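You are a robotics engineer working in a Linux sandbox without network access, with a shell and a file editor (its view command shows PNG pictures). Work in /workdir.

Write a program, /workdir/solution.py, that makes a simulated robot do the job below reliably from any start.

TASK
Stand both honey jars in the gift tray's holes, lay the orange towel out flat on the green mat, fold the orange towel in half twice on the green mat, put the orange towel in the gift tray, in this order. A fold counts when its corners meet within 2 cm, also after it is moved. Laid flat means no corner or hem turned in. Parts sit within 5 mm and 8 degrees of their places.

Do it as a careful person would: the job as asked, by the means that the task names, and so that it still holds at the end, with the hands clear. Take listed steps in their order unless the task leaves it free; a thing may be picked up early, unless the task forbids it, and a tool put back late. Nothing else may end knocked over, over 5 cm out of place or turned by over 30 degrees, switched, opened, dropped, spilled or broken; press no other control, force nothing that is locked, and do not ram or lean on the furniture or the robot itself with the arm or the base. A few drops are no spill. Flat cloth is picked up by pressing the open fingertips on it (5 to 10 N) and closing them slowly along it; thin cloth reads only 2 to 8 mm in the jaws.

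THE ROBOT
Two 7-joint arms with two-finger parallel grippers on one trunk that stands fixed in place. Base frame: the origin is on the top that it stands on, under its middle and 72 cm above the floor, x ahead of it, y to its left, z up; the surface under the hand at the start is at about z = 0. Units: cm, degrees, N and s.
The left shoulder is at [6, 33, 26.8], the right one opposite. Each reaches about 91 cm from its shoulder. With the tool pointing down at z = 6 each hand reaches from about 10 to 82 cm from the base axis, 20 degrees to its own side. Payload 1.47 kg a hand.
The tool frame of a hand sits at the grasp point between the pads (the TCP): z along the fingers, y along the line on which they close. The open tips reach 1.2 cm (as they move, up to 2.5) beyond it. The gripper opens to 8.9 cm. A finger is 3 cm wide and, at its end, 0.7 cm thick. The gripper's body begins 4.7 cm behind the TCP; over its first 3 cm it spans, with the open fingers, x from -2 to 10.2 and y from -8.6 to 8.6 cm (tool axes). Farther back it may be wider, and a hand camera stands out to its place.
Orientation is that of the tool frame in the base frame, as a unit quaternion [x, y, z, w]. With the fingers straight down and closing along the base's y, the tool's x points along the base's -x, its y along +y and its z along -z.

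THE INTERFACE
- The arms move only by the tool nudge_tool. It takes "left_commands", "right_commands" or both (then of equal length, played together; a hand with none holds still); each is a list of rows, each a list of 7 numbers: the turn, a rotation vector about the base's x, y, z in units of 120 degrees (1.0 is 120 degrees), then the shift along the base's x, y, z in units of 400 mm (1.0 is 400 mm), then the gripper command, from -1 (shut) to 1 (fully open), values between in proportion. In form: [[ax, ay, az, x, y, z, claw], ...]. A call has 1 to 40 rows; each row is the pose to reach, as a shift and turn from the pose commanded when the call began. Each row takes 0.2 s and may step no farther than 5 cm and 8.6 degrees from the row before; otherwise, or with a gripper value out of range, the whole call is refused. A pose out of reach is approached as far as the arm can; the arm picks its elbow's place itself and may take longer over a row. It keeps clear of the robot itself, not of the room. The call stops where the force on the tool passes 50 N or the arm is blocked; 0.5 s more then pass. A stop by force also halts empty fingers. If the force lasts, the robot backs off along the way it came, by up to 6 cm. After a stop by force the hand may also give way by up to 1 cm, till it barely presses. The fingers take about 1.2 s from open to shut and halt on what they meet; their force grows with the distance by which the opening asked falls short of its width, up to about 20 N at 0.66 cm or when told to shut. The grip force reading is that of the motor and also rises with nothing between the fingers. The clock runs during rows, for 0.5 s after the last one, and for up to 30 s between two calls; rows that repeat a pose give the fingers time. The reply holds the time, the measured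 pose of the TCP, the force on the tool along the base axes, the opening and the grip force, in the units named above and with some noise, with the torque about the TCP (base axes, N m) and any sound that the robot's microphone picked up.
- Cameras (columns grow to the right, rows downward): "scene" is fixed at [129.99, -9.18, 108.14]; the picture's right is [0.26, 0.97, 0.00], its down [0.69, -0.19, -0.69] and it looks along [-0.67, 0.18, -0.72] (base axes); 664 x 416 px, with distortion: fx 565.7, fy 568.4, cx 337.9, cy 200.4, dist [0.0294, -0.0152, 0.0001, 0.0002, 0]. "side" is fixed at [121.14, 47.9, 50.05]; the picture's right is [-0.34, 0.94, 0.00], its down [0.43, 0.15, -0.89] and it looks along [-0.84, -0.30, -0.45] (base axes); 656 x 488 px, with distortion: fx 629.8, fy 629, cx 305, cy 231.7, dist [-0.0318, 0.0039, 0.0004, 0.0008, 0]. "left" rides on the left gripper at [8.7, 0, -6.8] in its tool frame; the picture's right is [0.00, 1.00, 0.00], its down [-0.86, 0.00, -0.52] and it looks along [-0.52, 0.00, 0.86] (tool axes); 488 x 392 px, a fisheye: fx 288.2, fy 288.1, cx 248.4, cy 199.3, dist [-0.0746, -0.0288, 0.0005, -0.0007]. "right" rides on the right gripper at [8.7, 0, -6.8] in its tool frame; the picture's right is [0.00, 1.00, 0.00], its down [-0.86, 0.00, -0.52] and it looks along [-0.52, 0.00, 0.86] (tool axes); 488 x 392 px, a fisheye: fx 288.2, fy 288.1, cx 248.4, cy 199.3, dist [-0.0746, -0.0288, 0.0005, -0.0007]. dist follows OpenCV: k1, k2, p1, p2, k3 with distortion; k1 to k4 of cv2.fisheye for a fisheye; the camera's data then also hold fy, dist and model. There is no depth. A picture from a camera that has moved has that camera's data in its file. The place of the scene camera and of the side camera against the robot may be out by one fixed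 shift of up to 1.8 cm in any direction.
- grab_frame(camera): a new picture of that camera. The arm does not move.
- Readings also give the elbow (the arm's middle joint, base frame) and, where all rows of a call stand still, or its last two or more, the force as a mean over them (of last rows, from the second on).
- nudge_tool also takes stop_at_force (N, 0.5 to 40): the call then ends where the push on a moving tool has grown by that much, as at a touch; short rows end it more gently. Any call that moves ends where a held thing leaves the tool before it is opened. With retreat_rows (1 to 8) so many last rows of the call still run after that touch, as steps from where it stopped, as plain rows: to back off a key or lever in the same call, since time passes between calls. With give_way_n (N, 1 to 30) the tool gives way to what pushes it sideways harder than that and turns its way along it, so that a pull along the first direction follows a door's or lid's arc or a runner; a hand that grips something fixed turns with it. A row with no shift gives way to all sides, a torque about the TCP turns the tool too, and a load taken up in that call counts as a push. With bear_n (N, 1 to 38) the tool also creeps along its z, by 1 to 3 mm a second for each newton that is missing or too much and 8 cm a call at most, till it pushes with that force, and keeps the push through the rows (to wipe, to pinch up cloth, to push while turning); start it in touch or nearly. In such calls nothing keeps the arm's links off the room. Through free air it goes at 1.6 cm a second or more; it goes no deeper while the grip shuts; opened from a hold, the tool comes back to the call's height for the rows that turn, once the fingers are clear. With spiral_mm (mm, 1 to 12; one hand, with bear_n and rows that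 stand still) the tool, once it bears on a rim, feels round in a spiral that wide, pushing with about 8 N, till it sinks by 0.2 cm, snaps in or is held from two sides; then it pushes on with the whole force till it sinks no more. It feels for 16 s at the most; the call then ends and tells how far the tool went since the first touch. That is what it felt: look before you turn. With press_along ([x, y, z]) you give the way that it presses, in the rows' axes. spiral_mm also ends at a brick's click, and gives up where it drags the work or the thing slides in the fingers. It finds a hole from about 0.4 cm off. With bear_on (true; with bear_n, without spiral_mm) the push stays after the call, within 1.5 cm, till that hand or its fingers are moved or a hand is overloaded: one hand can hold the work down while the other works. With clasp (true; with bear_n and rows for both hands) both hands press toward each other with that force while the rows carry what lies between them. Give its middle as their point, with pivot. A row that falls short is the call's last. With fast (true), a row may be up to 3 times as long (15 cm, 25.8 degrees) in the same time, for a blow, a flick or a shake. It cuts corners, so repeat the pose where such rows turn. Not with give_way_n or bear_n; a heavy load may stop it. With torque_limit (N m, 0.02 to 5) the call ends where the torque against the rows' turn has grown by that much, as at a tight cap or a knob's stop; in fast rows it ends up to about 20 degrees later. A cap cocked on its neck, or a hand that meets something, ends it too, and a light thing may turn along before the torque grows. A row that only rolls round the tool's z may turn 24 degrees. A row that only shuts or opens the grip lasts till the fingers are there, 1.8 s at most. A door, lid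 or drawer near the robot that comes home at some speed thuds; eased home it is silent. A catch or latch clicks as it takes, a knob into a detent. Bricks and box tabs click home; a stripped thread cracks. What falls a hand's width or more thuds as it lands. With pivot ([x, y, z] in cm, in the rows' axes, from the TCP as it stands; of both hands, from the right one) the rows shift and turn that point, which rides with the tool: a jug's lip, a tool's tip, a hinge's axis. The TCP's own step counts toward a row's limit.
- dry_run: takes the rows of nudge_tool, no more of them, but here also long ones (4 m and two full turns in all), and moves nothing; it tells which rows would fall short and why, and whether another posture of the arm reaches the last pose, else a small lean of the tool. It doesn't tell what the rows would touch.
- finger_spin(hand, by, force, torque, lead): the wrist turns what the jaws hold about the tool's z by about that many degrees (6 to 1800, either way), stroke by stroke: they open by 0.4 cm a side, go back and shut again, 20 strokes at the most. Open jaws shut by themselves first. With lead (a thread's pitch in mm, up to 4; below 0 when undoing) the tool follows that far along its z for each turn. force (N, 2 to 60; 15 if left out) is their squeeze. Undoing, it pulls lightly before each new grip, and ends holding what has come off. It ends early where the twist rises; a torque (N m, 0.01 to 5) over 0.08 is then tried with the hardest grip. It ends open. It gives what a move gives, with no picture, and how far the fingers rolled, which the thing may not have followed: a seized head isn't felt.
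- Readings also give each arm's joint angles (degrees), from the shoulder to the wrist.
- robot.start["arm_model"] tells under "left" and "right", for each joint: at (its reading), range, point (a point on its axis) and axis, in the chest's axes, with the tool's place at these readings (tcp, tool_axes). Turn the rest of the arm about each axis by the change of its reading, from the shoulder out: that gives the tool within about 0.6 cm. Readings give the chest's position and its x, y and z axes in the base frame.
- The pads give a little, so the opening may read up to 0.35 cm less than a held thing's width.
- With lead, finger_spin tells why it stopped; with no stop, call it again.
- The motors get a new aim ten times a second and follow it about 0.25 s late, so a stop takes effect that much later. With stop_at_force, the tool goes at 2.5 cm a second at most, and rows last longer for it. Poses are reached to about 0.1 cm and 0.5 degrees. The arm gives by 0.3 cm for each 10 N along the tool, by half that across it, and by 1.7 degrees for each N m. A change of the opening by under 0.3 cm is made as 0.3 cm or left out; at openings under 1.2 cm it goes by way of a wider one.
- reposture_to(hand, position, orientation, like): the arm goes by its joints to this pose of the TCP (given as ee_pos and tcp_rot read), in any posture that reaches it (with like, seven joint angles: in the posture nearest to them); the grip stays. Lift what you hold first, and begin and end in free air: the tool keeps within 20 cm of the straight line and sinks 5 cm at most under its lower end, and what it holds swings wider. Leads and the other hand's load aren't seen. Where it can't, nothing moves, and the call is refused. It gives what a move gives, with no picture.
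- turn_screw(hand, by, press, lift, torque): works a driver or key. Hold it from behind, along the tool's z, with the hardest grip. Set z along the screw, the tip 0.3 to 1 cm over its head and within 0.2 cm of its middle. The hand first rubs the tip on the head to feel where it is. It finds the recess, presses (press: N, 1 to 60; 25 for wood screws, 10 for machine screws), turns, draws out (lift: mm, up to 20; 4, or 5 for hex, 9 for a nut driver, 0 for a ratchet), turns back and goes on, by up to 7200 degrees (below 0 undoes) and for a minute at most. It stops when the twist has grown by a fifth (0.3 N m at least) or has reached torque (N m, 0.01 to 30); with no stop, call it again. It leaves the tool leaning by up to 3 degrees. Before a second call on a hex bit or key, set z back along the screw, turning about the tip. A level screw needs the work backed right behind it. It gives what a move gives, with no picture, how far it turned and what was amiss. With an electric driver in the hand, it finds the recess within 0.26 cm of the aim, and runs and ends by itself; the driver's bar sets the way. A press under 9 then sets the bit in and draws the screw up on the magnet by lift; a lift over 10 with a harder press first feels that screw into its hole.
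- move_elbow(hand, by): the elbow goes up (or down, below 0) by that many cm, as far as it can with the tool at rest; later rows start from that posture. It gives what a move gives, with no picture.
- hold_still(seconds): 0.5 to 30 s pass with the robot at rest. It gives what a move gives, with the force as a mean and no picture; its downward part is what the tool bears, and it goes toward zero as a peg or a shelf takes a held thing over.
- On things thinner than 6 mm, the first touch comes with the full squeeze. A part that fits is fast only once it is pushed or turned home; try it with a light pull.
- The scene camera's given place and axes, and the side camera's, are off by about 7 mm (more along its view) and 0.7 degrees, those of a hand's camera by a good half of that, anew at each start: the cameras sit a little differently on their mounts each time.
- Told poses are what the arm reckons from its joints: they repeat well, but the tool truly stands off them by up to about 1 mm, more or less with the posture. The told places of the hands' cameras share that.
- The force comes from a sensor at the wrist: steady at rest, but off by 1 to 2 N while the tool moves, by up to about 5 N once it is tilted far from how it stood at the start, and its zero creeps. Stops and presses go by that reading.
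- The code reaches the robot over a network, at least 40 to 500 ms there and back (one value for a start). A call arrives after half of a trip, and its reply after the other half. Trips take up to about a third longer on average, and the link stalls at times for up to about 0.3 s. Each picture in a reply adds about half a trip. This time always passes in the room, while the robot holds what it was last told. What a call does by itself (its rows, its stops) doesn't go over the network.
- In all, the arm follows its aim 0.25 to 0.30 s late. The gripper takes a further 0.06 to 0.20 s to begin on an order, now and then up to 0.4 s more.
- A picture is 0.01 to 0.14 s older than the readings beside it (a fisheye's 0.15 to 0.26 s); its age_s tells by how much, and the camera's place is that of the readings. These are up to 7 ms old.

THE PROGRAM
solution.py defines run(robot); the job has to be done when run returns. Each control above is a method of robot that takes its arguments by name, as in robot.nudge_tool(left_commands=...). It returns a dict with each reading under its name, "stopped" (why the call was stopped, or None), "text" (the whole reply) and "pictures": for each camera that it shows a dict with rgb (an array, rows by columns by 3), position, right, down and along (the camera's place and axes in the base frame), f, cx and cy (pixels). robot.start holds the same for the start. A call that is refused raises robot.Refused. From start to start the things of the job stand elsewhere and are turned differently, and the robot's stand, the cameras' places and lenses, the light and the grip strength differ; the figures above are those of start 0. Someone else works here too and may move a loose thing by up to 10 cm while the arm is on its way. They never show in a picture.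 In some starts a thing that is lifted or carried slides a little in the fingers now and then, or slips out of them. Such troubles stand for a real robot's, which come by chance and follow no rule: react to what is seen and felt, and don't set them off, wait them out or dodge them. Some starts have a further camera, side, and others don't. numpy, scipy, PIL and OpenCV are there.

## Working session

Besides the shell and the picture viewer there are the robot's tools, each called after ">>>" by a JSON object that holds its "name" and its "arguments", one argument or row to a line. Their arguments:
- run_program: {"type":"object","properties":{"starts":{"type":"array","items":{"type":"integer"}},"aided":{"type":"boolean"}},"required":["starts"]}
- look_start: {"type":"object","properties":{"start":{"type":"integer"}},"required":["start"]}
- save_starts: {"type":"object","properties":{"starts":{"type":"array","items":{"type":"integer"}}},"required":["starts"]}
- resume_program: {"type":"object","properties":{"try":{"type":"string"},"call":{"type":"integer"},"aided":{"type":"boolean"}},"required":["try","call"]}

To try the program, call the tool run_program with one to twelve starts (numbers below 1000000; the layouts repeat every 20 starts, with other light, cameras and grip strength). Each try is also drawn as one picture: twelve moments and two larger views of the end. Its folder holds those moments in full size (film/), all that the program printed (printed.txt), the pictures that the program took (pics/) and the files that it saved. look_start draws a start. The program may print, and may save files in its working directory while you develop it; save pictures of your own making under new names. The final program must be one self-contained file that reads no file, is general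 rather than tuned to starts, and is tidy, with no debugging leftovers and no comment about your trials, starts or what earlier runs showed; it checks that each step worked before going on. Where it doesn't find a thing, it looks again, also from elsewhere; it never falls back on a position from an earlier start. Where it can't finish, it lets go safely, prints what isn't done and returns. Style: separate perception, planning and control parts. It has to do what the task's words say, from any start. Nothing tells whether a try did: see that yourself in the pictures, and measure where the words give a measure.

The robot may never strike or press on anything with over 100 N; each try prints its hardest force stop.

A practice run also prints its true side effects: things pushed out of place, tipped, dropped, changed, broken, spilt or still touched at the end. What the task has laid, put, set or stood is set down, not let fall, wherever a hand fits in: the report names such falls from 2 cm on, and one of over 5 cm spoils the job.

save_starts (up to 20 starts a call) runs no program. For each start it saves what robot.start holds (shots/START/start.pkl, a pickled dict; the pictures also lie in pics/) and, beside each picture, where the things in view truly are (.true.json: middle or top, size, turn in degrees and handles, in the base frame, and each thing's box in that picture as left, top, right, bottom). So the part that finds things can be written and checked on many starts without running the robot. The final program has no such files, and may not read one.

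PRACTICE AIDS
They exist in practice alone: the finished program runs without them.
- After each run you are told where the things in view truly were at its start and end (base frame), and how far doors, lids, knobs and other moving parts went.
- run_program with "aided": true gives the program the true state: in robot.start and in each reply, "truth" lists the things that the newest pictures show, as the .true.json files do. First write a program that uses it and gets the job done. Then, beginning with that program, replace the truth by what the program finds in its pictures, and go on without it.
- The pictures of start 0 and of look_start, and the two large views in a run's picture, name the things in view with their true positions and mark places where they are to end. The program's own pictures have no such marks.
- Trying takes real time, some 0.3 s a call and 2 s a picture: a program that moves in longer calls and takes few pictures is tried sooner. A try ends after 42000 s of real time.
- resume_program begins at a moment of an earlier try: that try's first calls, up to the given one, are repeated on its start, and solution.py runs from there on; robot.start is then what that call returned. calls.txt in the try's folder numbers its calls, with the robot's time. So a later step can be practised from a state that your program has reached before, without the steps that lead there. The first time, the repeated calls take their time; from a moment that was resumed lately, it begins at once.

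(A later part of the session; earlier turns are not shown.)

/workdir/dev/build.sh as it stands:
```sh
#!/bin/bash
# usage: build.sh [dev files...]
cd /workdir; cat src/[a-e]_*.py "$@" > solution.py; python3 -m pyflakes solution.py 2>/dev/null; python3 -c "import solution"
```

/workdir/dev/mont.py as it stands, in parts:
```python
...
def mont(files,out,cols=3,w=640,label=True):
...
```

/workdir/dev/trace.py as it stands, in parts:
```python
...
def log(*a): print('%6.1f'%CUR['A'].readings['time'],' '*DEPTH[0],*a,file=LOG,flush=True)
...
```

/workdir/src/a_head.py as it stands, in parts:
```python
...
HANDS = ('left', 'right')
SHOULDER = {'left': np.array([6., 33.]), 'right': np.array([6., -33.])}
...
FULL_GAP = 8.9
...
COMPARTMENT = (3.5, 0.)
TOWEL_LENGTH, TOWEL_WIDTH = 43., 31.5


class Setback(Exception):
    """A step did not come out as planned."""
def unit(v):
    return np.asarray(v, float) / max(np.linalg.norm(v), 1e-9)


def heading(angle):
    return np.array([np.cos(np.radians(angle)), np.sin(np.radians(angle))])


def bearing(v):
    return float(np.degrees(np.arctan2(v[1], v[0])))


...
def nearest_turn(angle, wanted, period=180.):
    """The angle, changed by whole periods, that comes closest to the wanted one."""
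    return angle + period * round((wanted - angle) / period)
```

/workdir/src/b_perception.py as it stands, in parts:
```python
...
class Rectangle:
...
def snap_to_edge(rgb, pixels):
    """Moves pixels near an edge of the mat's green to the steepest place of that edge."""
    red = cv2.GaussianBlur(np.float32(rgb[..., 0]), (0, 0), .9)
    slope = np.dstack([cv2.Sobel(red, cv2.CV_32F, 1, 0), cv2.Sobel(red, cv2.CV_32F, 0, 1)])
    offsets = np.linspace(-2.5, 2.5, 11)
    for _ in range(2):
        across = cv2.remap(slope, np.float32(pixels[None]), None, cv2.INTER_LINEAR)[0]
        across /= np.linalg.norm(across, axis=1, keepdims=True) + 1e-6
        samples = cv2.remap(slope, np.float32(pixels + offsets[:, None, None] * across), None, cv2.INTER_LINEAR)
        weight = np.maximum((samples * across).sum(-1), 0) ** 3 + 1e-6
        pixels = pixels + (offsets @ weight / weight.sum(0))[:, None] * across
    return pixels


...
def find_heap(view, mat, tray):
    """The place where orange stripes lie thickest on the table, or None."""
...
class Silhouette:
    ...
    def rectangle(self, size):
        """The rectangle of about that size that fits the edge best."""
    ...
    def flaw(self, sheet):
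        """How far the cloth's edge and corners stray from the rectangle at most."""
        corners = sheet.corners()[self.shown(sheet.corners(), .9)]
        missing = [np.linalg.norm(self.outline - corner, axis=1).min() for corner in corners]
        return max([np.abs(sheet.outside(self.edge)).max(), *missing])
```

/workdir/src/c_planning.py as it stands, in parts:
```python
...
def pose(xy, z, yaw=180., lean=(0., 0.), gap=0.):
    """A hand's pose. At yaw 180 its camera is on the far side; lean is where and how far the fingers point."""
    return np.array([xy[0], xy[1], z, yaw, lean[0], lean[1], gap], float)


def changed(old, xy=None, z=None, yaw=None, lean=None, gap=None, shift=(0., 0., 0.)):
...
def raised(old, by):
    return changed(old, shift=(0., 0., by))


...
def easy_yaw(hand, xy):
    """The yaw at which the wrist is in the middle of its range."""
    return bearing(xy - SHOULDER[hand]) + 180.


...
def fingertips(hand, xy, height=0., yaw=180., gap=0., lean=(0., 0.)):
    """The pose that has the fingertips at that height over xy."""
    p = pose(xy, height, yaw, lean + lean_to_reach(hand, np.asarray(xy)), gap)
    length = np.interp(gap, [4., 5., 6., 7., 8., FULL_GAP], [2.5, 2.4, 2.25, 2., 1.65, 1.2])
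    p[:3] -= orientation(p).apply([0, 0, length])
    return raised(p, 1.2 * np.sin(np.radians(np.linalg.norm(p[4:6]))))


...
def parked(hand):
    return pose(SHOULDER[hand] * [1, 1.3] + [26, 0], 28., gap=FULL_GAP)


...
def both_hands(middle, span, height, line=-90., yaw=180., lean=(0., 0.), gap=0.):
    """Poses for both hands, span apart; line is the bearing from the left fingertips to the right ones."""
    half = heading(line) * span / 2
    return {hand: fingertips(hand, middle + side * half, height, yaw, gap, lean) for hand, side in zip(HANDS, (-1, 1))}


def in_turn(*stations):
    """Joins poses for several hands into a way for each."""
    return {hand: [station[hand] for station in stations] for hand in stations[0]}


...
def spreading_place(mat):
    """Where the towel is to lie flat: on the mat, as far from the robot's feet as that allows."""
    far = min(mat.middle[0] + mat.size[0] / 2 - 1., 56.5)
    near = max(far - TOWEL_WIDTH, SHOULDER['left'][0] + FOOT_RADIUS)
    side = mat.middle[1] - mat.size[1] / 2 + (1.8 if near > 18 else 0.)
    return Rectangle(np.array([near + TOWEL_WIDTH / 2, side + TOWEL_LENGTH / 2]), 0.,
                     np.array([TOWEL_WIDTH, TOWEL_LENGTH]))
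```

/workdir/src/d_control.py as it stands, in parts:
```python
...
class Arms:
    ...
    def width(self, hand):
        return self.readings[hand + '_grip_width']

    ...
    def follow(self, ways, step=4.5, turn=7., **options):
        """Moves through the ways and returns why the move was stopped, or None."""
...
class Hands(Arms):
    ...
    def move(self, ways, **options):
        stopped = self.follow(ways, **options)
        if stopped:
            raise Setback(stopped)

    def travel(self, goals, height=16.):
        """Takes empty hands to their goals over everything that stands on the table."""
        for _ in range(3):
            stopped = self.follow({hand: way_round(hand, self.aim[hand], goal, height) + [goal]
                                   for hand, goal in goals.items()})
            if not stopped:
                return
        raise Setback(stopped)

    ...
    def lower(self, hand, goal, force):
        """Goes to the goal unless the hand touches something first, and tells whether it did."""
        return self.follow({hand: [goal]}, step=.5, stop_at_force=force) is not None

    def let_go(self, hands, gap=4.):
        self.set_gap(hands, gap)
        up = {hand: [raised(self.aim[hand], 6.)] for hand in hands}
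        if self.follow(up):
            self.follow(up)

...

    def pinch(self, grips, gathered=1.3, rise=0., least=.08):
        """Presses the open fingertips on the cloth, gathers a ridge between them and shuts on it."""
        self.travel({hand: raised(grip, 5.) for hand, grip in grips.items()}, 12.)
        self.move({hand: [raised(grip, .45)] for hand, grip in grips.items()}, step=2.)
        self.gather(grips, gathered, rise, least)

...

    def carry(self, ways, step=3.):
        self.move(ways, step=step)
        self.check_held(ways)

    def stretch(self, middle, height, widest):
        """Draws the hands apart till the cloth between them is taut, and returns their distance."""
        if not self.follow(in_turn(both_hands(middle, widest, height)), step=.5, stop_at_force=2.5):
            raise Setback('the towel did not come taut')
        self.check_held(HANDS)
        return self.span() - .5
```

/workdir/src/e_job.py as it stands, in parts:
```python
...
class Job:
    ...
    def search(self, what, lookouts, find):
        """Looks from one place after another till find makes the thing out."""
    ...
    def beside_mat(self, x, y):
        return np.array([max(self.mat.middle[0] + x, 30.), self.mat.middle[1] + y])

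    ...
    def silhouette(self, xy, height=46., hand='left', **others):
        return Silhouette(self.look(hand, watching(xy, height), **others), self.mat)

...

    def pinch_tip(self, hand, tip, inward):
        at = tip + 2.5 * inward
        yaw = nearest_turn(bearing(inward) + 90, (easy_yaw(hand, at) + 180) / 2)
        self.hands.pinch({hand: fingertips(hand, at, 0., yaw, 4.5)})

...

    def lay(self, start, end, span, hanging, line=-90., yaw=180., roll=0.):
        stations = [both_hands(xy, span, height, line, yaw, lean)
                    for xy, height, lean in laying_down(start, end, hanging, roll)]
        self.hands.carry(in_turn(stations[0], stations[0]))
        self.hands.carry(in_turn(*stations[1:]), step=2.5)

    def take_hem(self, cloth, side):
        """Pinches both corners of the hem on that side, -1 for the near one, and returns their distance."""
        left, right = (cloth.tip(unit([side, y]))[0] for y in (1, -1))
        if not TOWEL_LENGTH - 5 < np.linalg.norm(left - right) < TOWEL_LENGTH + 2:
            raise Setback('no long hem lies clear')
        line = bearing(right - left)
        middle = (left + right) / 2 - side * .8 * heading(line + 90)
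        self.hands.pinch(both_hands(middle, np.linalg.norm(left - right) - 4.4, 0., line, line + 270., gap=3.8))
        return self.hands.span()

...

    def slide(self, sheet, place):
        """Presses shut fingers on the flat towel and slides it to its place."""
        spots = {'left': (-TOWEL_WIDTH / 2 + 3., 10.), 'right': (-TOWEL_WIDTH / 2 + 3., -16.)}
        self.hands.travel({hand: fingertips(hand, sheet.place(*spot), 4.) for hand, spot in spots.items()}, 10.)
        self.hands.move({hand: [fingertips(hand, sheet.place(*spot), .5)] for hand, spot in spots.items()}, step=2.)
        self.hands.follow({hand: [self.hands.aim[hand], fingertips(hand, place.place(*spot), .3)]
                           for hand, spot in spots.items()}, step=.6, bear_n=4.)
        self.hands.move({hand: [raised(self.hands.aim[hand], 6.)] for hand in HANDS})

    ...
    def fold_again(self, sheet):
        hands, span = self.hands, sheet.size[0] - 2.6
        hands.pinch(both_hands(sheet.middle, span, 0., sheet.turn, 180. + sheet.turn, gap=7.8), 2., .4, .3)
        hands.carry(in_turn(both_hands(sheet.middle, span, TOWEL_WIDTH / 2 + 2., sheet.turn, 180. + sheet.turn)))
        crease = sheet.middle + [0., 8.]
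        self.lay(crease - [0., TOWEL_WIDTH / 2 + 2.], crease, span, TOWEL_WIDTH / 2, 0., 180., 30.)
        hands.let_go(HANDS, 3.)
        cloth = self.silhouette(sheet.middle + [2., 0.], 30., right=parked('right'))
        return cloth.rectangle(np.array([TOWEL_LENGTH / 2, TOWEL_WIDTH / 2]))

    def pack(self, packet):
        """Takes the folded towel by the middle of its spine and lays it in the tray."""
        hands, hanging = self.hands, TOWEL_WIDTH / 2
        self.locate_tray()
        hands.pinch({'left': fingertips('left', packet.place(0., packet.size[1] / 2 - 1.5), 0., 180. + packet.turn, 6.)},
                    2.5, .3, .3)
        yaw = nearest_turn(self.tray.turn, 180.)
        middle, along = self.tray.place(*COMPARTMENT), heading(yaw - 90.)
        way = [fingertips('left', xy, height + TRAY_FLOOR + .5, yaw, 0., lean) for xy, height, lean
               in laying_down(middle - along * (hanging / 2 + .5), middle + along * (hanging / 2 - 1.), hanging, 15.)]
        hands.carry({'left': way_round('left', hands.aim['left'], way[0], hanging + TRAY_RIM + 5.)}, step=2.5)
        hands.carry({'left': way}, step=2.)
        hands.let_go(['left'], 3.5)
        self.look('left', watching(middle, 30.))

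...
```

>>> {"name": "run_program", "arguments": {
  "starts": [2,3,4,5,6,8,10,11,12,13,19,21],
  "aided": true
}}

```text
start 2: the program ran to its end; ended at 228 s after 117 calls; force stops 0; side effects: none; picture: runs/030_start2/film.png
truly, at the start (base frame, cm): little honey jar middle [45.1, 14.2, 3.8], turned 58.0 degrees; little honey jar middle [41.0, 26.5, 3.8], turned 93.0 degrees; orange towel middle [49.5, -27.0, 2.1], its own corners [[38.7, -36.2, 0.6], [40.2, -27.8, 0.1], [61.4, -21.7, 0.7], [45.2, -31.2, 5.6]], 20% lying open; green mat top [40.0, 5.5, 0.0], turned 90.0 degrees; gift tray top [47.5, 43.0, 0.5], turned 90.0 degrees; gift tray middle [44.0, 43.0, 1.8], turned 90.0 degrees
truly, at the end (base frame, cm): little honey jar middle [29.8, 35.8, 4.3], turned 89.0 degrees; little honey jar middle [30.0, 49.9, 4.3], turned 166.0 degrees; orange towel middle [39.3, 8.8, 1.2], its own corners [[40.4, 12.3, 1.5], [33.7, 3.8, 0.5], [36.8, -13.2, 0.1], [44.8, 9.5, 0.1]], 31% lying open; green mat top [40.0, 5.5, 0.0], turned 90.0 degrees; gift tray top [47.5, 43.0, 0.5], turned 90.0 degrees; feed hole cork middle [36.5, -11.0, -30.0], turned 90.0 degrees; hive board middle [28.5, -3.0, -30.9], turned 90.0 degrees

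start 3: the program ran to its end; ended at 279 s after 122 calls; force stops 0; side effects: none; picture: runs/030_start3/film.png
truly, at the start (base frame, cm): little honey jar middle [41.7, 14.4, 3.8], turned 93.0 degrees; little honey jar middle [40.9, 25.3, 3.8], turned 125.0 degrees; orange towel middle [49.5, -27.0, 2.1], its own corners [[38.7, -36.2, 0.6], [40.2, -27.8, 0.1], [61.4, -21.7, 0.7], [45.2, -31.2, 5.6]], 20% lying open; green mat top [40.0, 5.5, 0.0], turned 90.0 degrees; gift tray top [47.5, 43.0, 0.5], turned 90.0 degrees; gift tray middle [44.0, 43.0, 1.8], turned 90.0 degrees
truly, at the end (base frame, cm): little honey jar middle [29.9, 36.0, 4.3], turned 127.0 degrees; little honey jar middle [30.0, 50.1, 4.3], turned -154.0 degrees; orange towel middle [44.5, -0.3, 1.1], its own corners [[37.9, 12.4, 0.1], [40.6, 10.0, 0.1], [36.9, -13.0, 1.3], [42.5, -11.5, 0.1]], 24% lying open; green mat top [40.0, 5.5, 0.0], turned 90.0 degrees; gift tray top [47.5, 43.0, 0.5], turned 90.0 degrees; gift tray middle [44.0, 43.0, 1.8], turned 90.0 degrees; hive feeder middle [37.0, 18.2, -26.3], turned 90.0 degrees; feed hole cork middle [36.5, -11.0, -30.0], turned 90.0 degrees; vent slide middle [34.2, 29.5, -28.6], turned 90.0 degrees; entrance slide middle [42.2, 29.5, -29.1], turned 90.0 degrees; mating hive middle [20.7, -3.0, -24.8], turned 90.0 degrees; crown board middle [37.9, -30.5, -29.8], turned 90.0 degrees; hive board middle [28.5, -3.0, -30.9], turned 90.0 degrees

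start 4: the program ran to its end; ended at 297 s after 130 calls; force stops 0; side effects: none; picture: runs/030_start4/film.png
truly, at the start (base frame, cm): little honey jar middle [43.5, 16.2, 3.8], turned 70.0 degrees; little honey jar middle [38.8, 24.8, 3.8], turned 79.0 degrees; orange towel middle [49.5, -27.0, 2.1], its own corners [[38.7, -36.2, 0.6], [40.2, -27.8, 0.1], [61.4, -21.7, 0.7], [45.2, -31.2, 5.6]], 20% lying open; green mat top [40.0, 5.5, 0.0], turned 90.0 degrees; gift tray top [47.5, 43.0, 0.5], turned 90.0 degrees; gift tray middle [44.0, 43.0, 1.8], turned 90.0 degrees
truly, at the end (base frame, cm): little honey jar middle [29.8, 36.0, 4.3], turned 104.0 degrees; little honey jar middle [30.0, 49.9, 4.3], turned 132.0 degrees; orange towel middle [39.6, 0.8, 1.1], its own corners [[36.1, -14.6, 1.6], [42.3, -6.5, 0.1], [42.9, 14.0, 0.2], [37.1, 9.6, 0.1]], 23% lying open; green mat top [40.0, 5.5, 0.0], turned 90.0 degrees; gift tray top [47.5, 43.0, 0.5], turned 90.0 degrees; gift tray middle [44.0, 43.0, 1.8], turned 90.0 degrees; hive feeder middle [37.0, 18.2, -26.3], turned 90.0 degrees; feed hole cork middle [36.5, -11.0, -30.0], turned 90.0 degrees; vent slide middle [34.2, 29.5, -28.6], turned 90.0 degrees; wax frame middle [20.0, 23.0, -26.4], turned 90.0 degrees; entrance slide middle [42.2, 29.5, -29.1], turned 90.0 degrees; mating hive middle [20.7, -3.0, -24.8], turned 90.0 degrees; queen excluder middle [20.0, 28.2, -26.1], turned 90.0 degrees; crown board middle [37.9, -30.5, -29.8], turned 90.0 degrees; hive board middle [28.5, -3.0, -30.9], turned 90.0 degrees

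start 5: the program ran to its end; ended at 348 s after 146 calls; force stops 0; side effects: none; picture: runs/030_start5/film.png
truly, at the start (base frame, cm): little honey jar middle [44.4, 11.8, 3.8], turned 92.0 degrees; little honey jar middle [42.7, 20.5, 3.8], turned 116.0 degrees; orange towel middle [49.5, -27.0, 2.1], its own corners [[38.7, -36.2, 0.6], [40.2, -27.8, 0.1], [61.4, -21.7, 0.7], [45.2, -31.2, 5.6]], 20% lying open; green mat top [40.0, 5.5, 0.0], turned 90.0 degrees; gift tray top [47.5, 43.0, 0.5], turned 90.0 degrees; gift tray middle [44.0, 43.0, 1.8], turned 90.0 degrees
truly, at the end (base frame, cm): little honey jar middle [29.8, 35.9, 4.3], turned 128.0 degrees; little honey jar middle [30.0, 50.0, 4.3], turned 137.0 degrees; orange towel middle [39.8, -1.0, 1.1], its own corners [[35.4, -17.5, 0.1], [44.0, -13.3, 0.1], [43.4, 14.0, 1.9], [36.9, 9.9, 0.1]], 28% lying open; green mat top [40.0, 5.5, 0.0], turned 90.0 degrees; gift tray top [47.5, 43.0, 0.5], turned 90.0 degrees; gift tray middle [44.0, 43.0, 1.8], turned 90.0 degrees

start 6: the program ran to its end; ended at 296 s after 127 calls; force stops 0; side effects: none; picture: runs/030_start6/film.png
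truly, at the start (base frame, cm): little honey jar middle [44.8, 14.8, 3.8], turned 98.0 degrees; little honey jar middle [43.4, 23.6, 3.8], turned 61.0 degrees; orange towel middle [49.5, -27.0, 2.1], its own corners [[38.7, -36.2, 0.6], [40.2, -27.8, 0.1], [61.4, -21.7, 0.7], [45.2, -31.2, 5.6]], 20% lying open; green mat top [40.0, 5.5, 0.0], turned 90.0 degrees; gift tray top [47.5, 43.0, 0.5], turned 90.0 degrees; gift tray middle [44.0, 43.0, 1.8], turned 90.0 degrees
truly, at the end (base frame, cm): little honey jar middle [29.8, 35.8, 4.3], turned 130.0 degrees; little honey jar middle [29.9, 49.9, 4.3], turned 153.0 degrees; orange towel middle [39.8, 0.7, 1.2], its own corners [[38.0, -15.9, 1.2], [41.1, -11.2, 2.9], [34.9, 11.3, 0.6], [42.9, 14.6, 0.1]], 32% lying open; green mat top [40.0, 5.5, 0.0], turned 90.0 degrees; gift tray top [47.5, 43.0, 0.5], turned 90.0 degrees; gift tray middle [44.0, 43.0, 1.8], turned 90.0 degrees; hive feeder middle [37.0, 18.2, -26.3], turned 90.0 degrees; feed hole cork middle [36.5, -11.0, -30.0], turned 90.0 degrees; entrance slide middle [42.2, 29.5, -29.1], turned 90.0 degrees; crown board middle [37.9, -30.5, -29.8], turned 90.0 degrees; hive board middle [28.5, -3.0, -30.9], turned 90.0 degrees

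start 8: the program ran to its end; ended at 298 s after 131 calls; force stops 0; side effects: none; picture: runs/030_start8/film.png
truly, at the start (base frame, cm): little honey jar middle [33.8, 18.6, 3.8], turned 128.0 degrees; little honey jar middle [35.5, 29.6, 3.8], turned 92.0 degrees; orange towel middle [44.5, -22.0, 2.1], its own corners [[33.7, -31.2, 0.6], [35.2, -22.8, 0.1], [56.4, -16.7, 0.7], [40.2, -26.2, 5.6]], 20% lying open; green mat top [35.0, 10.5, 0.0], turned 90.0 degrees; gift tray top [42.5, 48.0, 0.5], turned 90.0 degrees; gift tray middle [39.0, 48.0, 1.8], turned 90.0 degrees
truly, at the end (base frame, cm): little honey jar middle [25.0, 40.9, 4.3], turned 176.0 degrees; little honey jar middle [25.0, 54.9, 4.3], turned -171.0 degrees; orange towel middle [34.0, 5.7, 0.9], its own corners [[40.6, 15.4, 0.2], [30.7, 19.7, 0.2], [36.5, -11.9, 0.2], [38.2, -10.7, 0.1]], 41% lying open; green mat top [35.0, 10.5, 0.0], turned 90.0 degrees; gift tray top [42.5, 48.0, 0.5], turned 90.0 degrees; gift tray middle [39.0, 48.0, 1.8], turned 90.0 degrees; hive feeder middle [32.0, 23.2, -26.3], turned 90.0 degrees; feed hole cork middle [31.5, -6.0, -30.0], turned 90.0 degrees; entrance slide middle [37.2, 34.5, -29.1], turned 90.0 degrees; vent slide middle [29.2, 34.5, -28.6], turned 90.0 degrees; crown board middle [32.9, -25.5, -29.8], turned 90.0 degrees; hive board middle [23.5, 2.0, -30.9], turned 90.0 degrees

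start 10: the program ran to its end; ended at 330 s after 130 calls; force stops 0; side effects: none; picture: runs/030_start10/film.png
truly, at the start (base frame, cm): little honey jar middle [35.6, 19.3, 3.8], turned 72.0 degrees; little honey jar middle [34.8, 32.1, 3.8], turned 77.0 degrees; orange towel middle [44.5, -22.0, 2.1], its own corners [[33.7, -31.2, 0.6], [35.2, -22.8, 0.1], [56.4, -16.7, 0.7], [40.2, -26.2, 5.6]], 20% lying open; green mat top [35.0, 10.5, 0.0], turned 90.0 degrees; gift tray top [42.5, 48.0, 0.5], turned 90.0 degrees; gift tray middle [39.0, 48.0, 1.8], turned 90.0 degrees
truly, at the end (base frame, cm): little honey jar middle [24.9, 40.9, 4.3], turned 121.0 degrees; little honey jar middle [24.9, 55.0, 4.3], turned 164.0 degrees; orange towel middle [34.9, 4.2, 1.3], its own corners [[44.0, -8.1, 0.6], [37.8, -12.0, 0.1], [37.9, 18.3, 0.8], [30.6, 21.2, 0.1]], 26% lying open; green mat top [35.0, 10.5, 0.0], turned 90.0 degrees; gift tray top [42.5, 48.0, 0.5], turned 90.0 degrees; gift tray middle [39.0, 48.0, 1.8], turned 90.0 degrees; hive feeder middle [32.0, 23.2, -26.3], turned 90.0 degrees; feed hole cork middle [31.5, -6.0, -30.0], turned 90.0 degrees; entrance slide middle [37.2, 34.5, -29.1], turned 90.0 degrees; hive board middle [23.5, 2.0, -30.9], turned 90.0 degrees

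start 11: the program ran to its end; ended at 181 s after 84 calls; force stops 0; side effects: none; picture: runs/030_start11/film.png
truly, at the start (base frame, cm): little honey jar middle [34.2, 24.0, 3.8], turned 64.0 degrees; little honey jar middle [38.9, 32.5, 3.8], turned 115.0 degrees; orange towel middle [44.5, -17.0, 2.1], its own corners [[33.7, -26.2, 0.6], [35.3, -17.8, 0.1], [56.4, -11.7, 0.7], [40.2, -21.2, 5.6]], 20% lying open; green mat top [35.0, 15.5, 0.0], turned 90.0 degrees; gift tray top [42.5, 53.0, 0.5], turned 90.0 degrees; gift tray middle [39.0, 53.0, 1.8], turned 90.0 degrees
truly, at the end (base frame, cm): little honey jar middle [24.9, 45.8, 4.3], turned 116.0 degrees; little honey jar middle [25.0, 59.9, 4.3], turned 154.0 degrees; orange towel middle [35.0, 24.0, 1.2], its own corners [[32.2, 5.1, 0.1], [28.0, 11.0, 0.1], [35.2, 26.5, 0.1], [29.4, 28.8, 1.6]], 34% lying open; green mat top [35.0, 15.5, 0.0], turned 90.0 degrees; gift tray top [42.5, 53.0, 0.5], turned 90.0 degrees; gift tray middle [39.0, 53.0, 1.8], turned 90.0 degrees; hive feeder middle [32.0, 28.2, -26.3], turned 90.0 degrees; vent slide middle [29.2, 39.5, -28.6], turned 90.0 degrees; entrance slide middle [37.2, 39.5, -29.1], turned 90.0 degrees; wax frame middle [15.0, 33.0, -26.4], turned 90.0 degrees; wax frame middle [15.0, 24.0, -26.4], turned 90.0 degrees; queen excluder middle [15.0, 38.2, -26.1], turned 90.0 degrees

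start 12: the program ran to its end; ended at 274 s after 125 calls; force stops 0; side effects: none; picture: runs/030_start12/film.png
truly, at the start (base frame, cm): little honey jar middle [43.3, 15.0, 3.8], turned 74.0 degrees; little honey jar middle [38.2, 25.1, 3.8], turned 78.0 degrees; orange towel middle [49.5, -27.0, 2.1], its own corners [[38.7, -36.2, 0.6], [40.2, -27.8, 0.1], [61.4, -21.7, 0.7], [45.2, -31.2, 5.6]], 20% lying open; green mat top [40.0, 5.5, 0.0], turned 90.0 degrees; gift tray top [47.5, 43.0, 0.5], turned 90.0 degrees; gift tray middle [44.0, 43.0, 1.8], turned 90.0 degrees
truly, at the end (base frame, cm): little honey jar middle [29.9, 35.8, 4.3], turned 106.0 degrees; little honey jar middle [29.9, 49.8, 4.3], turned 129.0 degrees; orange towel middle [38.3, 14.7, 1.2], its own corners [[36.2, -4.0, 0.2], [42.1, 2.9, 1.1], [35.2, 7.3, 0.3], [51.2, 18.2, 0.9]], 29% lying open; green mat top [40.0, 5.5, 0.0], turned 90.0 degrees; gift tray top [47.5, 43.0, 0.5], turned 90.0 degrees; mating hive middle [20.7, -3.0, -24.8], turned 90.0 degrees; feed hole cork middle [36.5, -11.0, -30.0], turned 90.0 degrees; wax frame middle [20.0, 14.0, -26.4], turned 90.0 degrees; hive board middle [28.5, -3.0, -30.9], turned 90.0 degrees; hive feeder middle [37.0, 18.2, -26.3], turned 90.0 degrees

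start 13: the program ran to its end; ended at 294 s after 131 calls; force stops 0; side effects: none; picture: runs/030_start13/film.png
truly, at the start (base frame, cm): little honey jar middle [33.6, 19.1, 3.8], turned 96.0 degrees; little honey jar middle [36.2, 29.7, 3.8], turned 122.0 degrees; orange towel middle [44.5, -22.0, 2.1], its own corners [[33.7, -31.2, 0.6], [35.3, -22.8, 0.1], [56.4, -16.7, 0.7], [40.3, -26.1, 5.6]], 20% lying open; green mat top [35.0, 10.5, 0.0], turned 90.0 degrees; gift tray top [42.4, 48.0, 0.5], turned 90.0 degrees; gift tray middle [39.0, 48.0, 1.8], turned 90.0 degrees
truly, at the end (base frame, cm): little honey jar middle [24.9, 40.9, 4.3], turned 145.0 degrees; little honey jar middle [24.9, 54.8, 4.3], turned 147.0 degrees; orange towel middle [35.5, 5.2, 0.8], its own corners [[36.8, 16.8, 2.3], [34.3, 14.1, 0.1], [35.1, -6.7, 2.7], [39.4, -4.3, 0.1]], 34% lying open; green mat top [35.0, 10.5, 0.0], turned 90.0 degrees; gift tray top [42.5, 48.0, 0.5], turned 90.0 degrees; gift tray middle [39.0, 48.0, 1.8], turned 90.0 degrees; hive feeder middle [32.0, 23.2, -26.3], turned 90.0 degrees; entrance slide middle [37.2, 34.5, -29.1], turned 90.0 degrees; crown board middle [32.9, -25.5, -29.8], turned 90.0 degrees; hive board middle [23.5, 2.0, -30.9], turned 90.0 degrees

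start 19: the program ran to its end; ended at 151 s after 73 calls; force stops 0; side effects: none; picture: runs/030_start19/film.png
truly, at the start (base frame, cm): little honey jar middle [30.2, 20.6, 3.8], turned 126.0 degrees; little honey jar middle [28.6, 34.8, 3.8], turned 96.0 degrees; orange towel middle [39.5, -17.0, 2.1], its own corners [[28.7, -26.2, 0.6], [30.3, -17.8, 0.1], [51.4, -11.7, 0.7], [35.3, -21.1, 5.6]], 20% lying open; green mat top [30.0, 15.5, 0.0], turned 90.0 degrees; gift tray top [37.4, 53.0, 0.5], turned 90.0 degrees; gift tray middle [34.0, 53.0, 1.8], turned 90.0 degrees
truly, at the end (base frame, cm): little honey jar middle [19.9, 46.0, 4.3], turned -164.0 degrees; little honey jar middle [19.9, 59.9, 4.3], turned 153.0 degrees; orange towel middle [31.0, 24.7, 1.5], its own corners [[27.3, 3.0, 0.1], [23.6, 25.2, 0.1], [40.8, 28.5, 0.1], [24.9, 23.2, 3.6]], 29% lying open; green mat top [30.0, 15.5, 0.0], turned 90.0 degrees; gift tray top [37.5, 53.0, 0.5], turned 90.0 degrees; gift tray middle [34.0, 53.0, 1.8], turned 90.0 degrees

start 21: the program ran to its end; ended at 239 s after 109 calls; force stops 0; side effects: none; picture: runs/030_start21/film.png
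truly, at the start (base frame, cm): little honey jar middle [32.7, 19.0, 3.8], turned 65.0 degrees; little honey jar middle [39.1, 28.3, 3.8], turned 114.0 degrees; orange towel middle [44.5, -22.0, 2.1], its own corners [[33.7, -31.2, 0.6], [35.2, -22.8, 0.1], [56.4, -16.7, 0.7], [40.2, -26.2, 5.6]], 20% lying open; green mat top [35.0, 10.5, 0.0], turned 90.0 degrees; gift tray top [42.5, 48.0, 0.5], turned 90.0 degrees; gift tray middle [39.0, 48.0, 1.8], turned 90.0 degrees
truly, at the end (base frame, cm): little honey jar middle [24.9, 41.0, 4.3], turned 115.0 degrees; little honey jar middle [24.8, 55.0, 4.3], turned 156.0 degrees; orange towel middle [35.6, 20.6, 1.3], its own corners [[36.5, 26.9, 0.1], [35.8, 17.2, 0.1], [33.6, 2.8, 0.1], [34.9, 6.6, 1.5]], 20% lying open; green mat top [35.0, 10.5, 0.0], turned 90.0 degrees; gift tray top [42.5, 48.0, 0.5], turned 90.0 degrees; gift tray middle [39.0, 48.0, 1.8], turned 90.0 degrees
```

```bash
cd /workdir; cat > dev/s2.py <<'EOF'
import re,sys,glob,json,numpy as np
for f in sorted(glob.glob(f'/workdir/runs/{sys.argv[1]}_start*/log.txt')):
    out=[]; tip=None
    for l in open(f):
        w=l.split(); 
        if len(w)<2: continue
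        m=re.search(r'C(\[\[.*?\]\])',l); C=np.array(json.loads(m.group(1))) if m else None
        H=re.findall(r'([lr])(\[[-\d.,]+\]) w([\d.]+)',l); H={h:(np.array(json.loads(p)),float(x)) for h,p,x in H}
        if w[1]=='variant': out.append(' '.join(w[2:])+'\n   ')
        if w[1] in('hang1','hang2','shaken'):
            z=max(H.values(),key=lambda h:h[0][2])[0][2]; out.append(f"{w[1][:1]+w[1][-1]}{np.sort(np.round(z-2.5-C[:,2])).astype(int).tolist()}".replace(' ',''))
        if w[1]=='tip': tip=np.array(re.findall(r'-?\d+\.?\d*',l.split('tip')[1])[:2],float); out.append('tip%.0f'%np.linalg.norm(last[:,:2]-tip,axis=1).min())
        if w[1]=='gather': out.append('w%.2f'%min(H.values(),key=lambda h:h[0][2])[1])
        if w[1]=='stretch': out.append('SPAN'+w[2]+'\n   ')
        if w[1]=='SETBACK': out.append(' '.join(w[2:9])+'\n   ')
        if C is not None: last=C
    print(f.split('/')[-2][4:],*out)
EOF
python3 dev/s2.py 030 | grep -v '^ *$'; for s in 12 13 2; do ls runs/030_start$s/pics/*scene.png | sed -n 2,5p; done > /tmp/l; python3 - <<'EOF'
import cv2,sys
sys.path.insert(0,'/workdir/dev'); from mont import mont
mont([cv2.imread(f.strip())[0:330,130:460] for f in open('/tmp/l')],'/workdir/dev/m.png',6,300)
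EOF
```

```text
start10 shake 1 along 1 slope 0.3
    w0.92 h1[2,7,27,33] sn[3,7,27,36] tip2 w0.32 h2[-2,22,33,46] sn[-2,22,34,46] tip1 w0.32 SPAN41.36
    w0.43 h1[8,19,21,21] sn[8,20,21,22] tip0 w0.43 h2[-1,0,14,27] sn[-1,0,15,27] tip3 w0.36 SPAN28.38
start11 shake 2 along 1 slope 0.3
    w0.68 h1[2,7,25,33] sn[2,7,25,34] fell short
    w0.88 h1[1,3,24,27] sn[2,15,24,28] fell short
start12 shake 0 along 0 slope 0.5
    w0.80 h1[2,5,18,31] tip0 w0.23 h2[-1,27,39,51] tip1 w0.19 SPAN49.42
    w0.30 h1[10,16,21,30] tip1 the towel is not in the fingers
start13 shake 1 along 0 slope 0.5
    w1.40 h1[2,8,28,31] sn[2,7,29,35] tip0 w0.23 h2[1,29,38,51] sn[1,30,39,50] tip1 w0.37 the towel is not in the fingers
    w0.69 h1[-1,1,10,24] sn[-1,1,10,25] tip0 w0.28 h2[0,27,40,49] sn[0,27,40,49] tip1 w1.03 SPAN48.61
start19 shake 1 along 0 slope 0.3
    w0.75 h1[1,6,17,27] sn[1,6,17,28] fell short
    fell short
start2 shake 2 along 0 slope 0.5
    w0.79 h1[3,5,18,29] sn[4,6,18,30] tip0 the towel is not in the fingers
    w0.32 h1[8,12,26,38] sn[10,26,27,38] tip1 the towel is not in the fingers
start21 shake 0 along 1 slope 0.3
    w1.20 h1[1,6,28,35] tip0 w0.32 h2[-1,24,38,48] tip4 w1.12 SPAN34.64
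    w0.69 h1[12,14,21,27] tip1 the towel is not in the fingers
start3 shake 0 along 1 slope 0.5
    w1.27 h1[4,7,27,35] tip0 w0.43 h2[-1,22,36,46] tip0 w0.37 SPAN43.72
    w0.40 h1[12,14,15,30] tip0 w0.28 h2[-1,22,35,46] tip1 w0.28 SPAN42.25
start4 shake 1 along 1 slope 0.5
    w0.68 h1[0,6,20,34] sn[1,6,21,35] tip0 w0.24 h2[-1,26,38,48] sn[-1,26,38,48] tip2 w0.24 SPAN42.27
    w0.99 h1[17,21,25,25] sn[18,21,25,25] tip0 w0.24 h2[0,21,38,48] sn[0,22,38,47] tip0 w0.24 SPAN47.26
start5 shake 2 along 1 slope 0.5
    w0.64 h1[2,7,27,35] sn[2,7,28,36] tip0 w0.28 h2[-1,26,39,48] sn[-1,26,38,49] tip0 w0.24 SPAN45.66
    w0.36 h1[5,17,24,32] sn[7,17,24,33] tip0 w0.32 h2[-1,28,40,49] sn[-1,27,39,47] tip7 w0.28 SPAN43.55
start6 shake 0 along 0 slope 0.3
    w0.83 h1[-1,6,20,33] tip0 the towel is not in the fingers
    w0.32 h1[7,16,35,38] tip1 w0.36 h2[0,15,30,42] tip0 w0.36 SPAN33.28
start8 shake 2 along 0 slope 0.3
    w0.94 h1[1,6,19,30] sn[1,7,20,34] tip0 w0.20 h2[1,29,38,51] sn[1,29,38,51] tip4 w0.35 the towel is not in the fingers
    w0.35 h1[4,9,27,29] sn[5,10,27,29] tip7 w0.27 h2[0,18,37,45] sn[-1,18,37,45] tip2 w0.39 SPAN36.02
```

View /workdir/dev/m.png

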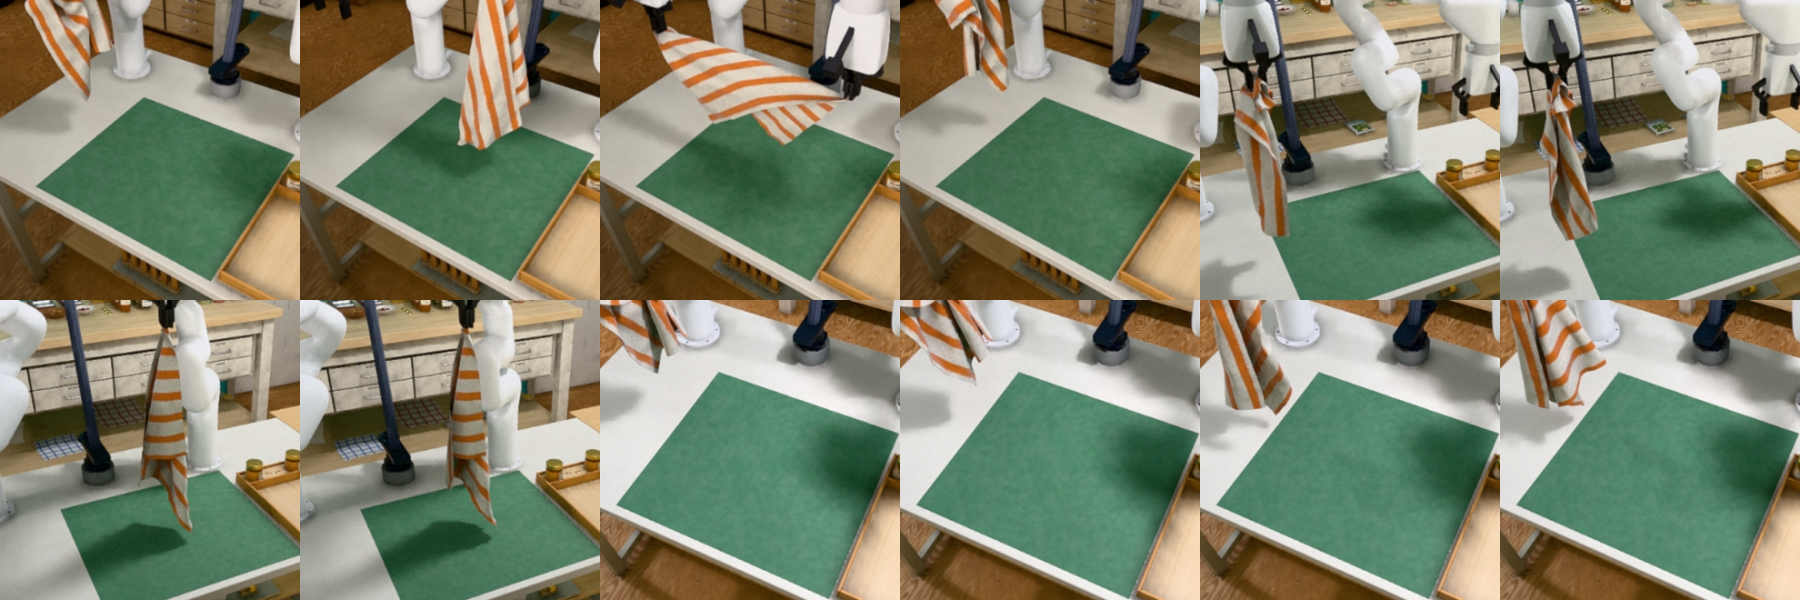

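```bash
cd /workdir
python3 - <<'EOF'
s=open('src/c_planning.py').read()
s=s.replace("return pose(SHOULDER[hand] * [1, 1.3] + [26, 0], 28., gap=FULL_GAP)","return pose(SHOULDER[hand] * [1, 1.55] + [25, 0], 28., gap=FULL_GAP)")
open('src/c_planning.py','w').write(s)

s=open('src/d_control.py').read()
a=s.index('    def pinch(self'); b=s.index('    def carry(self')
s=s[:a]+'''    def pinch(self, grips, gathered=1.3, rise=0., least=ONE_LAYER, force=7.):
        """Presses the open fingertips on the cloth, gathers a ridge between them and shuts on it."""
        self.travel({hand: raised(grip, 5.) for hand, grip in grips.items()}, 12.)
        self.move({hand: [raised(grip, .45)] for hand, grip in grips.items()}, step=2.)
        self.gather(grips, gathered, rise, least, force)

    def gather(self, hands, gathered, rise=0., least=ONE_LAYER, force=7.):
        self.follow({hand: [changed(self.aim[hand], gap=gap) for gap in np.linspace(self.aim[hand][6], gathered, 6)]
                     for hand in hands}, bear_n=force)
        self.follow({hand: [changed(raised(self.aim[hand], rise), gap=0.)] * 2 for hand in hands})
        self.move({hand: [raised(self.aim[hand], 2.)] * 2 for hand in hands}, step=1.)
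        self.check_held(hands, least)

    def check_held(self, hands, least=ONE_LAYER):
        if any(self.width(hand) < least for hand in hands):
            raise Setback('the towel is not in the fingers')

    def put_back(self, hands):
        self.follow({hand: [changed(self.aim[hand], z=3.1)] for hand in hands}, step=1., stop_at_force=4.)
        self.let_go(hands)

'''+s[b:]
open('src/d_control.py','w').write(s)

s=open('src/a_head.py').read()
s=s.replace("TOWEL_LENGTH, TOWEL_WIDTH = 43., 31.5\n","TOWEL_LENGTH, TOWEL_WIDTH = 43., 31.5\nONE_LAYER = .125\n")
open('src/a_head.py','w').write(s)

s=open('src/e_job.py').read()
a=s.index('    def pinch_tip('); b=s.index('    def lay(self')
s=s[:a]+'''    def insist(self, hands, pinch):
        """Calls pinch, with the number of the try, till it doesn't fail."""
        for count in range(2):
            try:
                return pinch(count)
            except Setback:
                self.hands.put_back([hand for hand in hands if self.hands.at(hand)[2] < 8.] or hands)
        return pinch(2)

    def take_tip(self, hand, over, direction, **others):
        """Pinches the corner that sticks out farthest in that direction."""
        def pinch(count):
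            tip, inward = self.silhouette(over, 36., hand, **others).tip(direction)
            gap = 4.2 + count
            at = tip + (gap / 2 + .2) * inward
            yaw = nearest_turn(bearing(inward) + 90, (easy_yaw(hand, at) + 180) / 2)
            self.hands.pinch({hand: fingertips(hand, at, 0., yaw, gap)})

        self.insist([hand], pinch)

    def trail_out(self):
        """Takes the heap anywhere and trails it over the mat, so that a corner comes to lie alone."""
        lookouts = [(self.beside_mat(x, y), 44) for x, y in ((5, -22), (5, 5), (15, -35), (-5, -40))]
        heap = self.search('the towel', lookouts, lambda view: find_heap(view, self.mat, self.tray))
        grip = fingertips('right', heap, .3, 180., 7.)
        self.hands.travel({'left': parked('left'), 'right': raised(grip, 7.)})
        self.hands.lower('right', grip, 4.)
        self.hands.gather(['right'], 2., force=5.)
        x, y = np.clip(self.mat.middle[0], 33., 40.), self.mat.middle[1]
        top = pose((x, y - 33), 42.)
        self.hands.carry({'right': [raised(self.hands.aim['right'], 20.), top, top, top, pose((x, y - 31), 39.),
                                    pose((x, y + 9), 21.), pose((x, y + 16), 4.)]})
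        self.hands.let_go(['right'], 6.)
        return x, y - 10.

    def take_long_hem(self):
        """From any heap to both hands holding the ends of a long hem; returns their distance."""
        hands, y = self.hands, self.mat.middle[1]
        self.take_tip('left', self.trail_out(), heading(-90), right=parked('right'))
        top = fingertips('left', (35., -2.), 53., lean=25. * heading(-50))
        hands.carry({'left': [raised(hands.aim['left'], 20.), top, top, top, raised(top, -2.),
                              pose((35, 32), 37.), pose((35, 37), 29.)]})
        self.take_tip('right', (36., 8.), heading(-90))

        peaks = min(self.mat.middle[0] + self.mat.size[0] / 2 - 5., 50.)
        start = np.array([peaks + 1., y - 4.])
        hands.carry(in_turn(both_hands(start, 30., 30.)))
        span = hands.stretch(start, 30., 55.)
        if span < TOWEL_WIDTH + 3:
            raise Setback('the hands do not hold opposite corners')
        self.lay(start, np.array([25., y - 4.]), span, 24.)
        hands.let_go(['right'])
        self.take_tip('right', (peaks - 4., y - 12.), heading(-25))

        start = np.array([28., y - 1.])
        hands.carry(in_turn(both_hands(start, 26., 34.)))
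        span = hands.stretch(start, 34., 45.)
        if span < TOWEL_WIDTH - 2:
            raise Setback('the hands do not hold a long hem')
        return span

'''+s[b:]
a=s.index('    def take_hem('); b=s.index('    def slide(self')
s=s[:a]+'''    def take_hem(self, over, side):
        """Pinches both corners of the hem on that side, -1 for the near one, and returns their distance."""
        def pinch(count):
            cloth = self.silhouette(over, right=parked('right'))
            left, right = (cloth.tip(unit([side, y]))[0] for y in (1, -1))
            length, line, gap = np.linalg.norm(left - right), bearing(right - left), 4.4 + count / 2
            if not TOWEL_LENGTH - 7 < length < TOWEL_LENGTH + 2:
                raise Setback('no long hem lies clear')
            middle = (left + right) / 2 - side * 1.1 * heading(line + 90)
            self.hands.pinch(both_hands(middle, length - gap - .8, 0., line, line + 270., gap=gap))

        self.insist(HANDS, pinch)
        return self.hands.span()

    def spread(self):
        """Lays the towel flat and returns its rectangle."""
        place, hands = spreading_place(self.mat), self.hands
        y, roomy = place.middle[1], self.mat.middle[1] - 1.
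        near = max(place.middle[0] - TOWEL_WIDTH / 2, 19.)
        farthest = min(self.mat.middle[0] + self.mat.size[0] / 2 - 1., 58.)
        span = self.take_long_hem()
        for _ in range(3):
            self.lay(np.array([26., roomy]), np.array([farthest, roomy]), span, TOWEL_WIDTH)
            hands.let_go(HANDS)
            span = self.take_hem((38., roomy), -1)
            hands.carry(in_turn(both_hands(np.array([34., y]), span, 18.)))
            self.lay(np.array([near + TOWEL_WIDTH + 2., y]), np.array([near + 1.1, y]), span, TOWEL_WIDTH)
            hands.let_go(HANDS)
            cloth = self.silhouette(place.middle + [2, 0], right=parked('right'))
            sheet = cloth.rectangle(place.size)
            if sheet.middle[0] - sheet.size[0] / 2 > place.middle[0] - TOWEL_WIDTH / 2 + 2.5:
                self.slide(sheet, place)
                cloth = self.silhouette(place.middle + [2, 0], right=parked('right'))
                sheet = cloth.rectangle(place.size)
            if cloth.flaw(sheet) < 2.5 and np.abs(sheet.size - place.size).max() < 2.:
                return sheet
            span = self.take_hem(place.middle + [2, 0], 1)
            hands.carry(in_turn(both_hands(np.array([36., y]), span, 18.)))
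        raise Setback('the towel does not lie flat')

'''+s[b:]
s=s.replace("gap=7.8), 2., .4, .3)","gap=7.8), 2., .4, .3, 5.)").replace("2.5, .3, .3)","2.5, .3, .3, 5.)")
s=s.replace("        spots = {'left': (-TOWEL_WIDTH / 2 + 3., 10.), 'right': (-TOWEL_WIDTH / 2 + 3., -16.)}\n",
"        spots = {'left': (-TOWEL_WIDTH / 2 + 3., 10.), 'right': (-TOWEL_WIDTH / 2 + 3., -16.)}\n        sheet = Rectangle(sheet.place((TOWEL_WIDTH - sheet.size[0]) / 2, 0.), sheet.turn, place.size)\n")
s=s.replace("for _ in range(3):\n        try:\n            job.pack","for _ in range(2):\n        try:\n            job.pack")
open('src/e_job.py','w').write(s)
EOF
cat > dev/s.py <<'EOF'
"""compact digest of the logs of a run: s.py 031 [start...]"""
import re,sys,glob,json,numpy as np
fs=sorted(glob.glob(f'/workdir/runs/{sys.argv[1]}_start*/log.txt'),key=lambda f:int(f.split('start')[-1].split('/')[0]))
def num(x): return ('%.1f'%x)
for f in fs:
    s=f.split('start')[-1].split('/')[0]
    if sys.argv[2:] and s not in sys.argv[2:]: continue
    out=[]; last=None; jars=False
    for l in open(f):
        w=l.split()
        if len(w)<2: continue
        m=re.search(r'C(\[\[.*?\]\]) o([\d.]+) top([\d.]+)',l); C=np.array(json.loads(m.group(1))) if m else None
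        H={h:(np.array(json.loads(p)),float(x)) for h,p,x in re.findall(r'([lr])(\[[-\d.,]+\]) w(-?[\d.]+)',l)}
        k=w[1]
        if k=='note': out.append(' '.join(w[2:]))
        if k=='tip' and last is not None:
            tip=np.array(re.findall(r'-?\d+\.?\d*',l.split('tip')[1])[:2],float); out.append('t%.0f'%np.linalg.norm(last[:,:2]-tip,axis=1).min())
        if k=='gather': out.append('w'+'/'.join('%d'%(100*h[1]+.5) for h in H.values() if h[0][2]<7.5 and h[1]<3))
        if k=='stretch': out.append('S%.0f'%float(w[2]))
        if k=='flaw': out.append('flaw'+w[2])
        if k=='rectangle': r=[float(x) for x in re.findall(r'-?\d+\.?\d*',l.split('rectangle')[1])]; out.append('R%.1fx%.1f'%(r[3],r[4]))
        if k=='!!': out.append('!!'+w[2]+':'+' '.join(l.split(w[2],1)[1].split(' l[')[0].split()[-6:])+'@'+w[0].split('.')[0])
        if k=='slide': out.append('slid')
        if k in('spread','fold_once','fold_again','pack','END') and C is not None:
            d=lambda i,j:np.linalg.norm(C[i]-C[j])
            if k=='spread': out.append('\n     FLAT o%s top%s d%s'%(m.group(2),m.group(3),','.join(num(d(i,(i+1)%4)) for i in range(4))))
            elif k=='fold_once': out.append('F1 %s,%s'%(num(d(1,2)),num(d(0,3))))
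            else: out.append({'fold_again':'F2','pack':'PACK','END':'END@'+w[0].split('.')[0]}[k]+' %s'%num(max(d(i,j) for i in range(4) for j in range(4))))
        if 'Error' in l or 'Setback:' in l: out.append(l.strip()[:150])
        if C is not None: last=C
    print(s+':',*out)
EOF
dev/build.sh dev/trace.py
```

```text
(no output)
```

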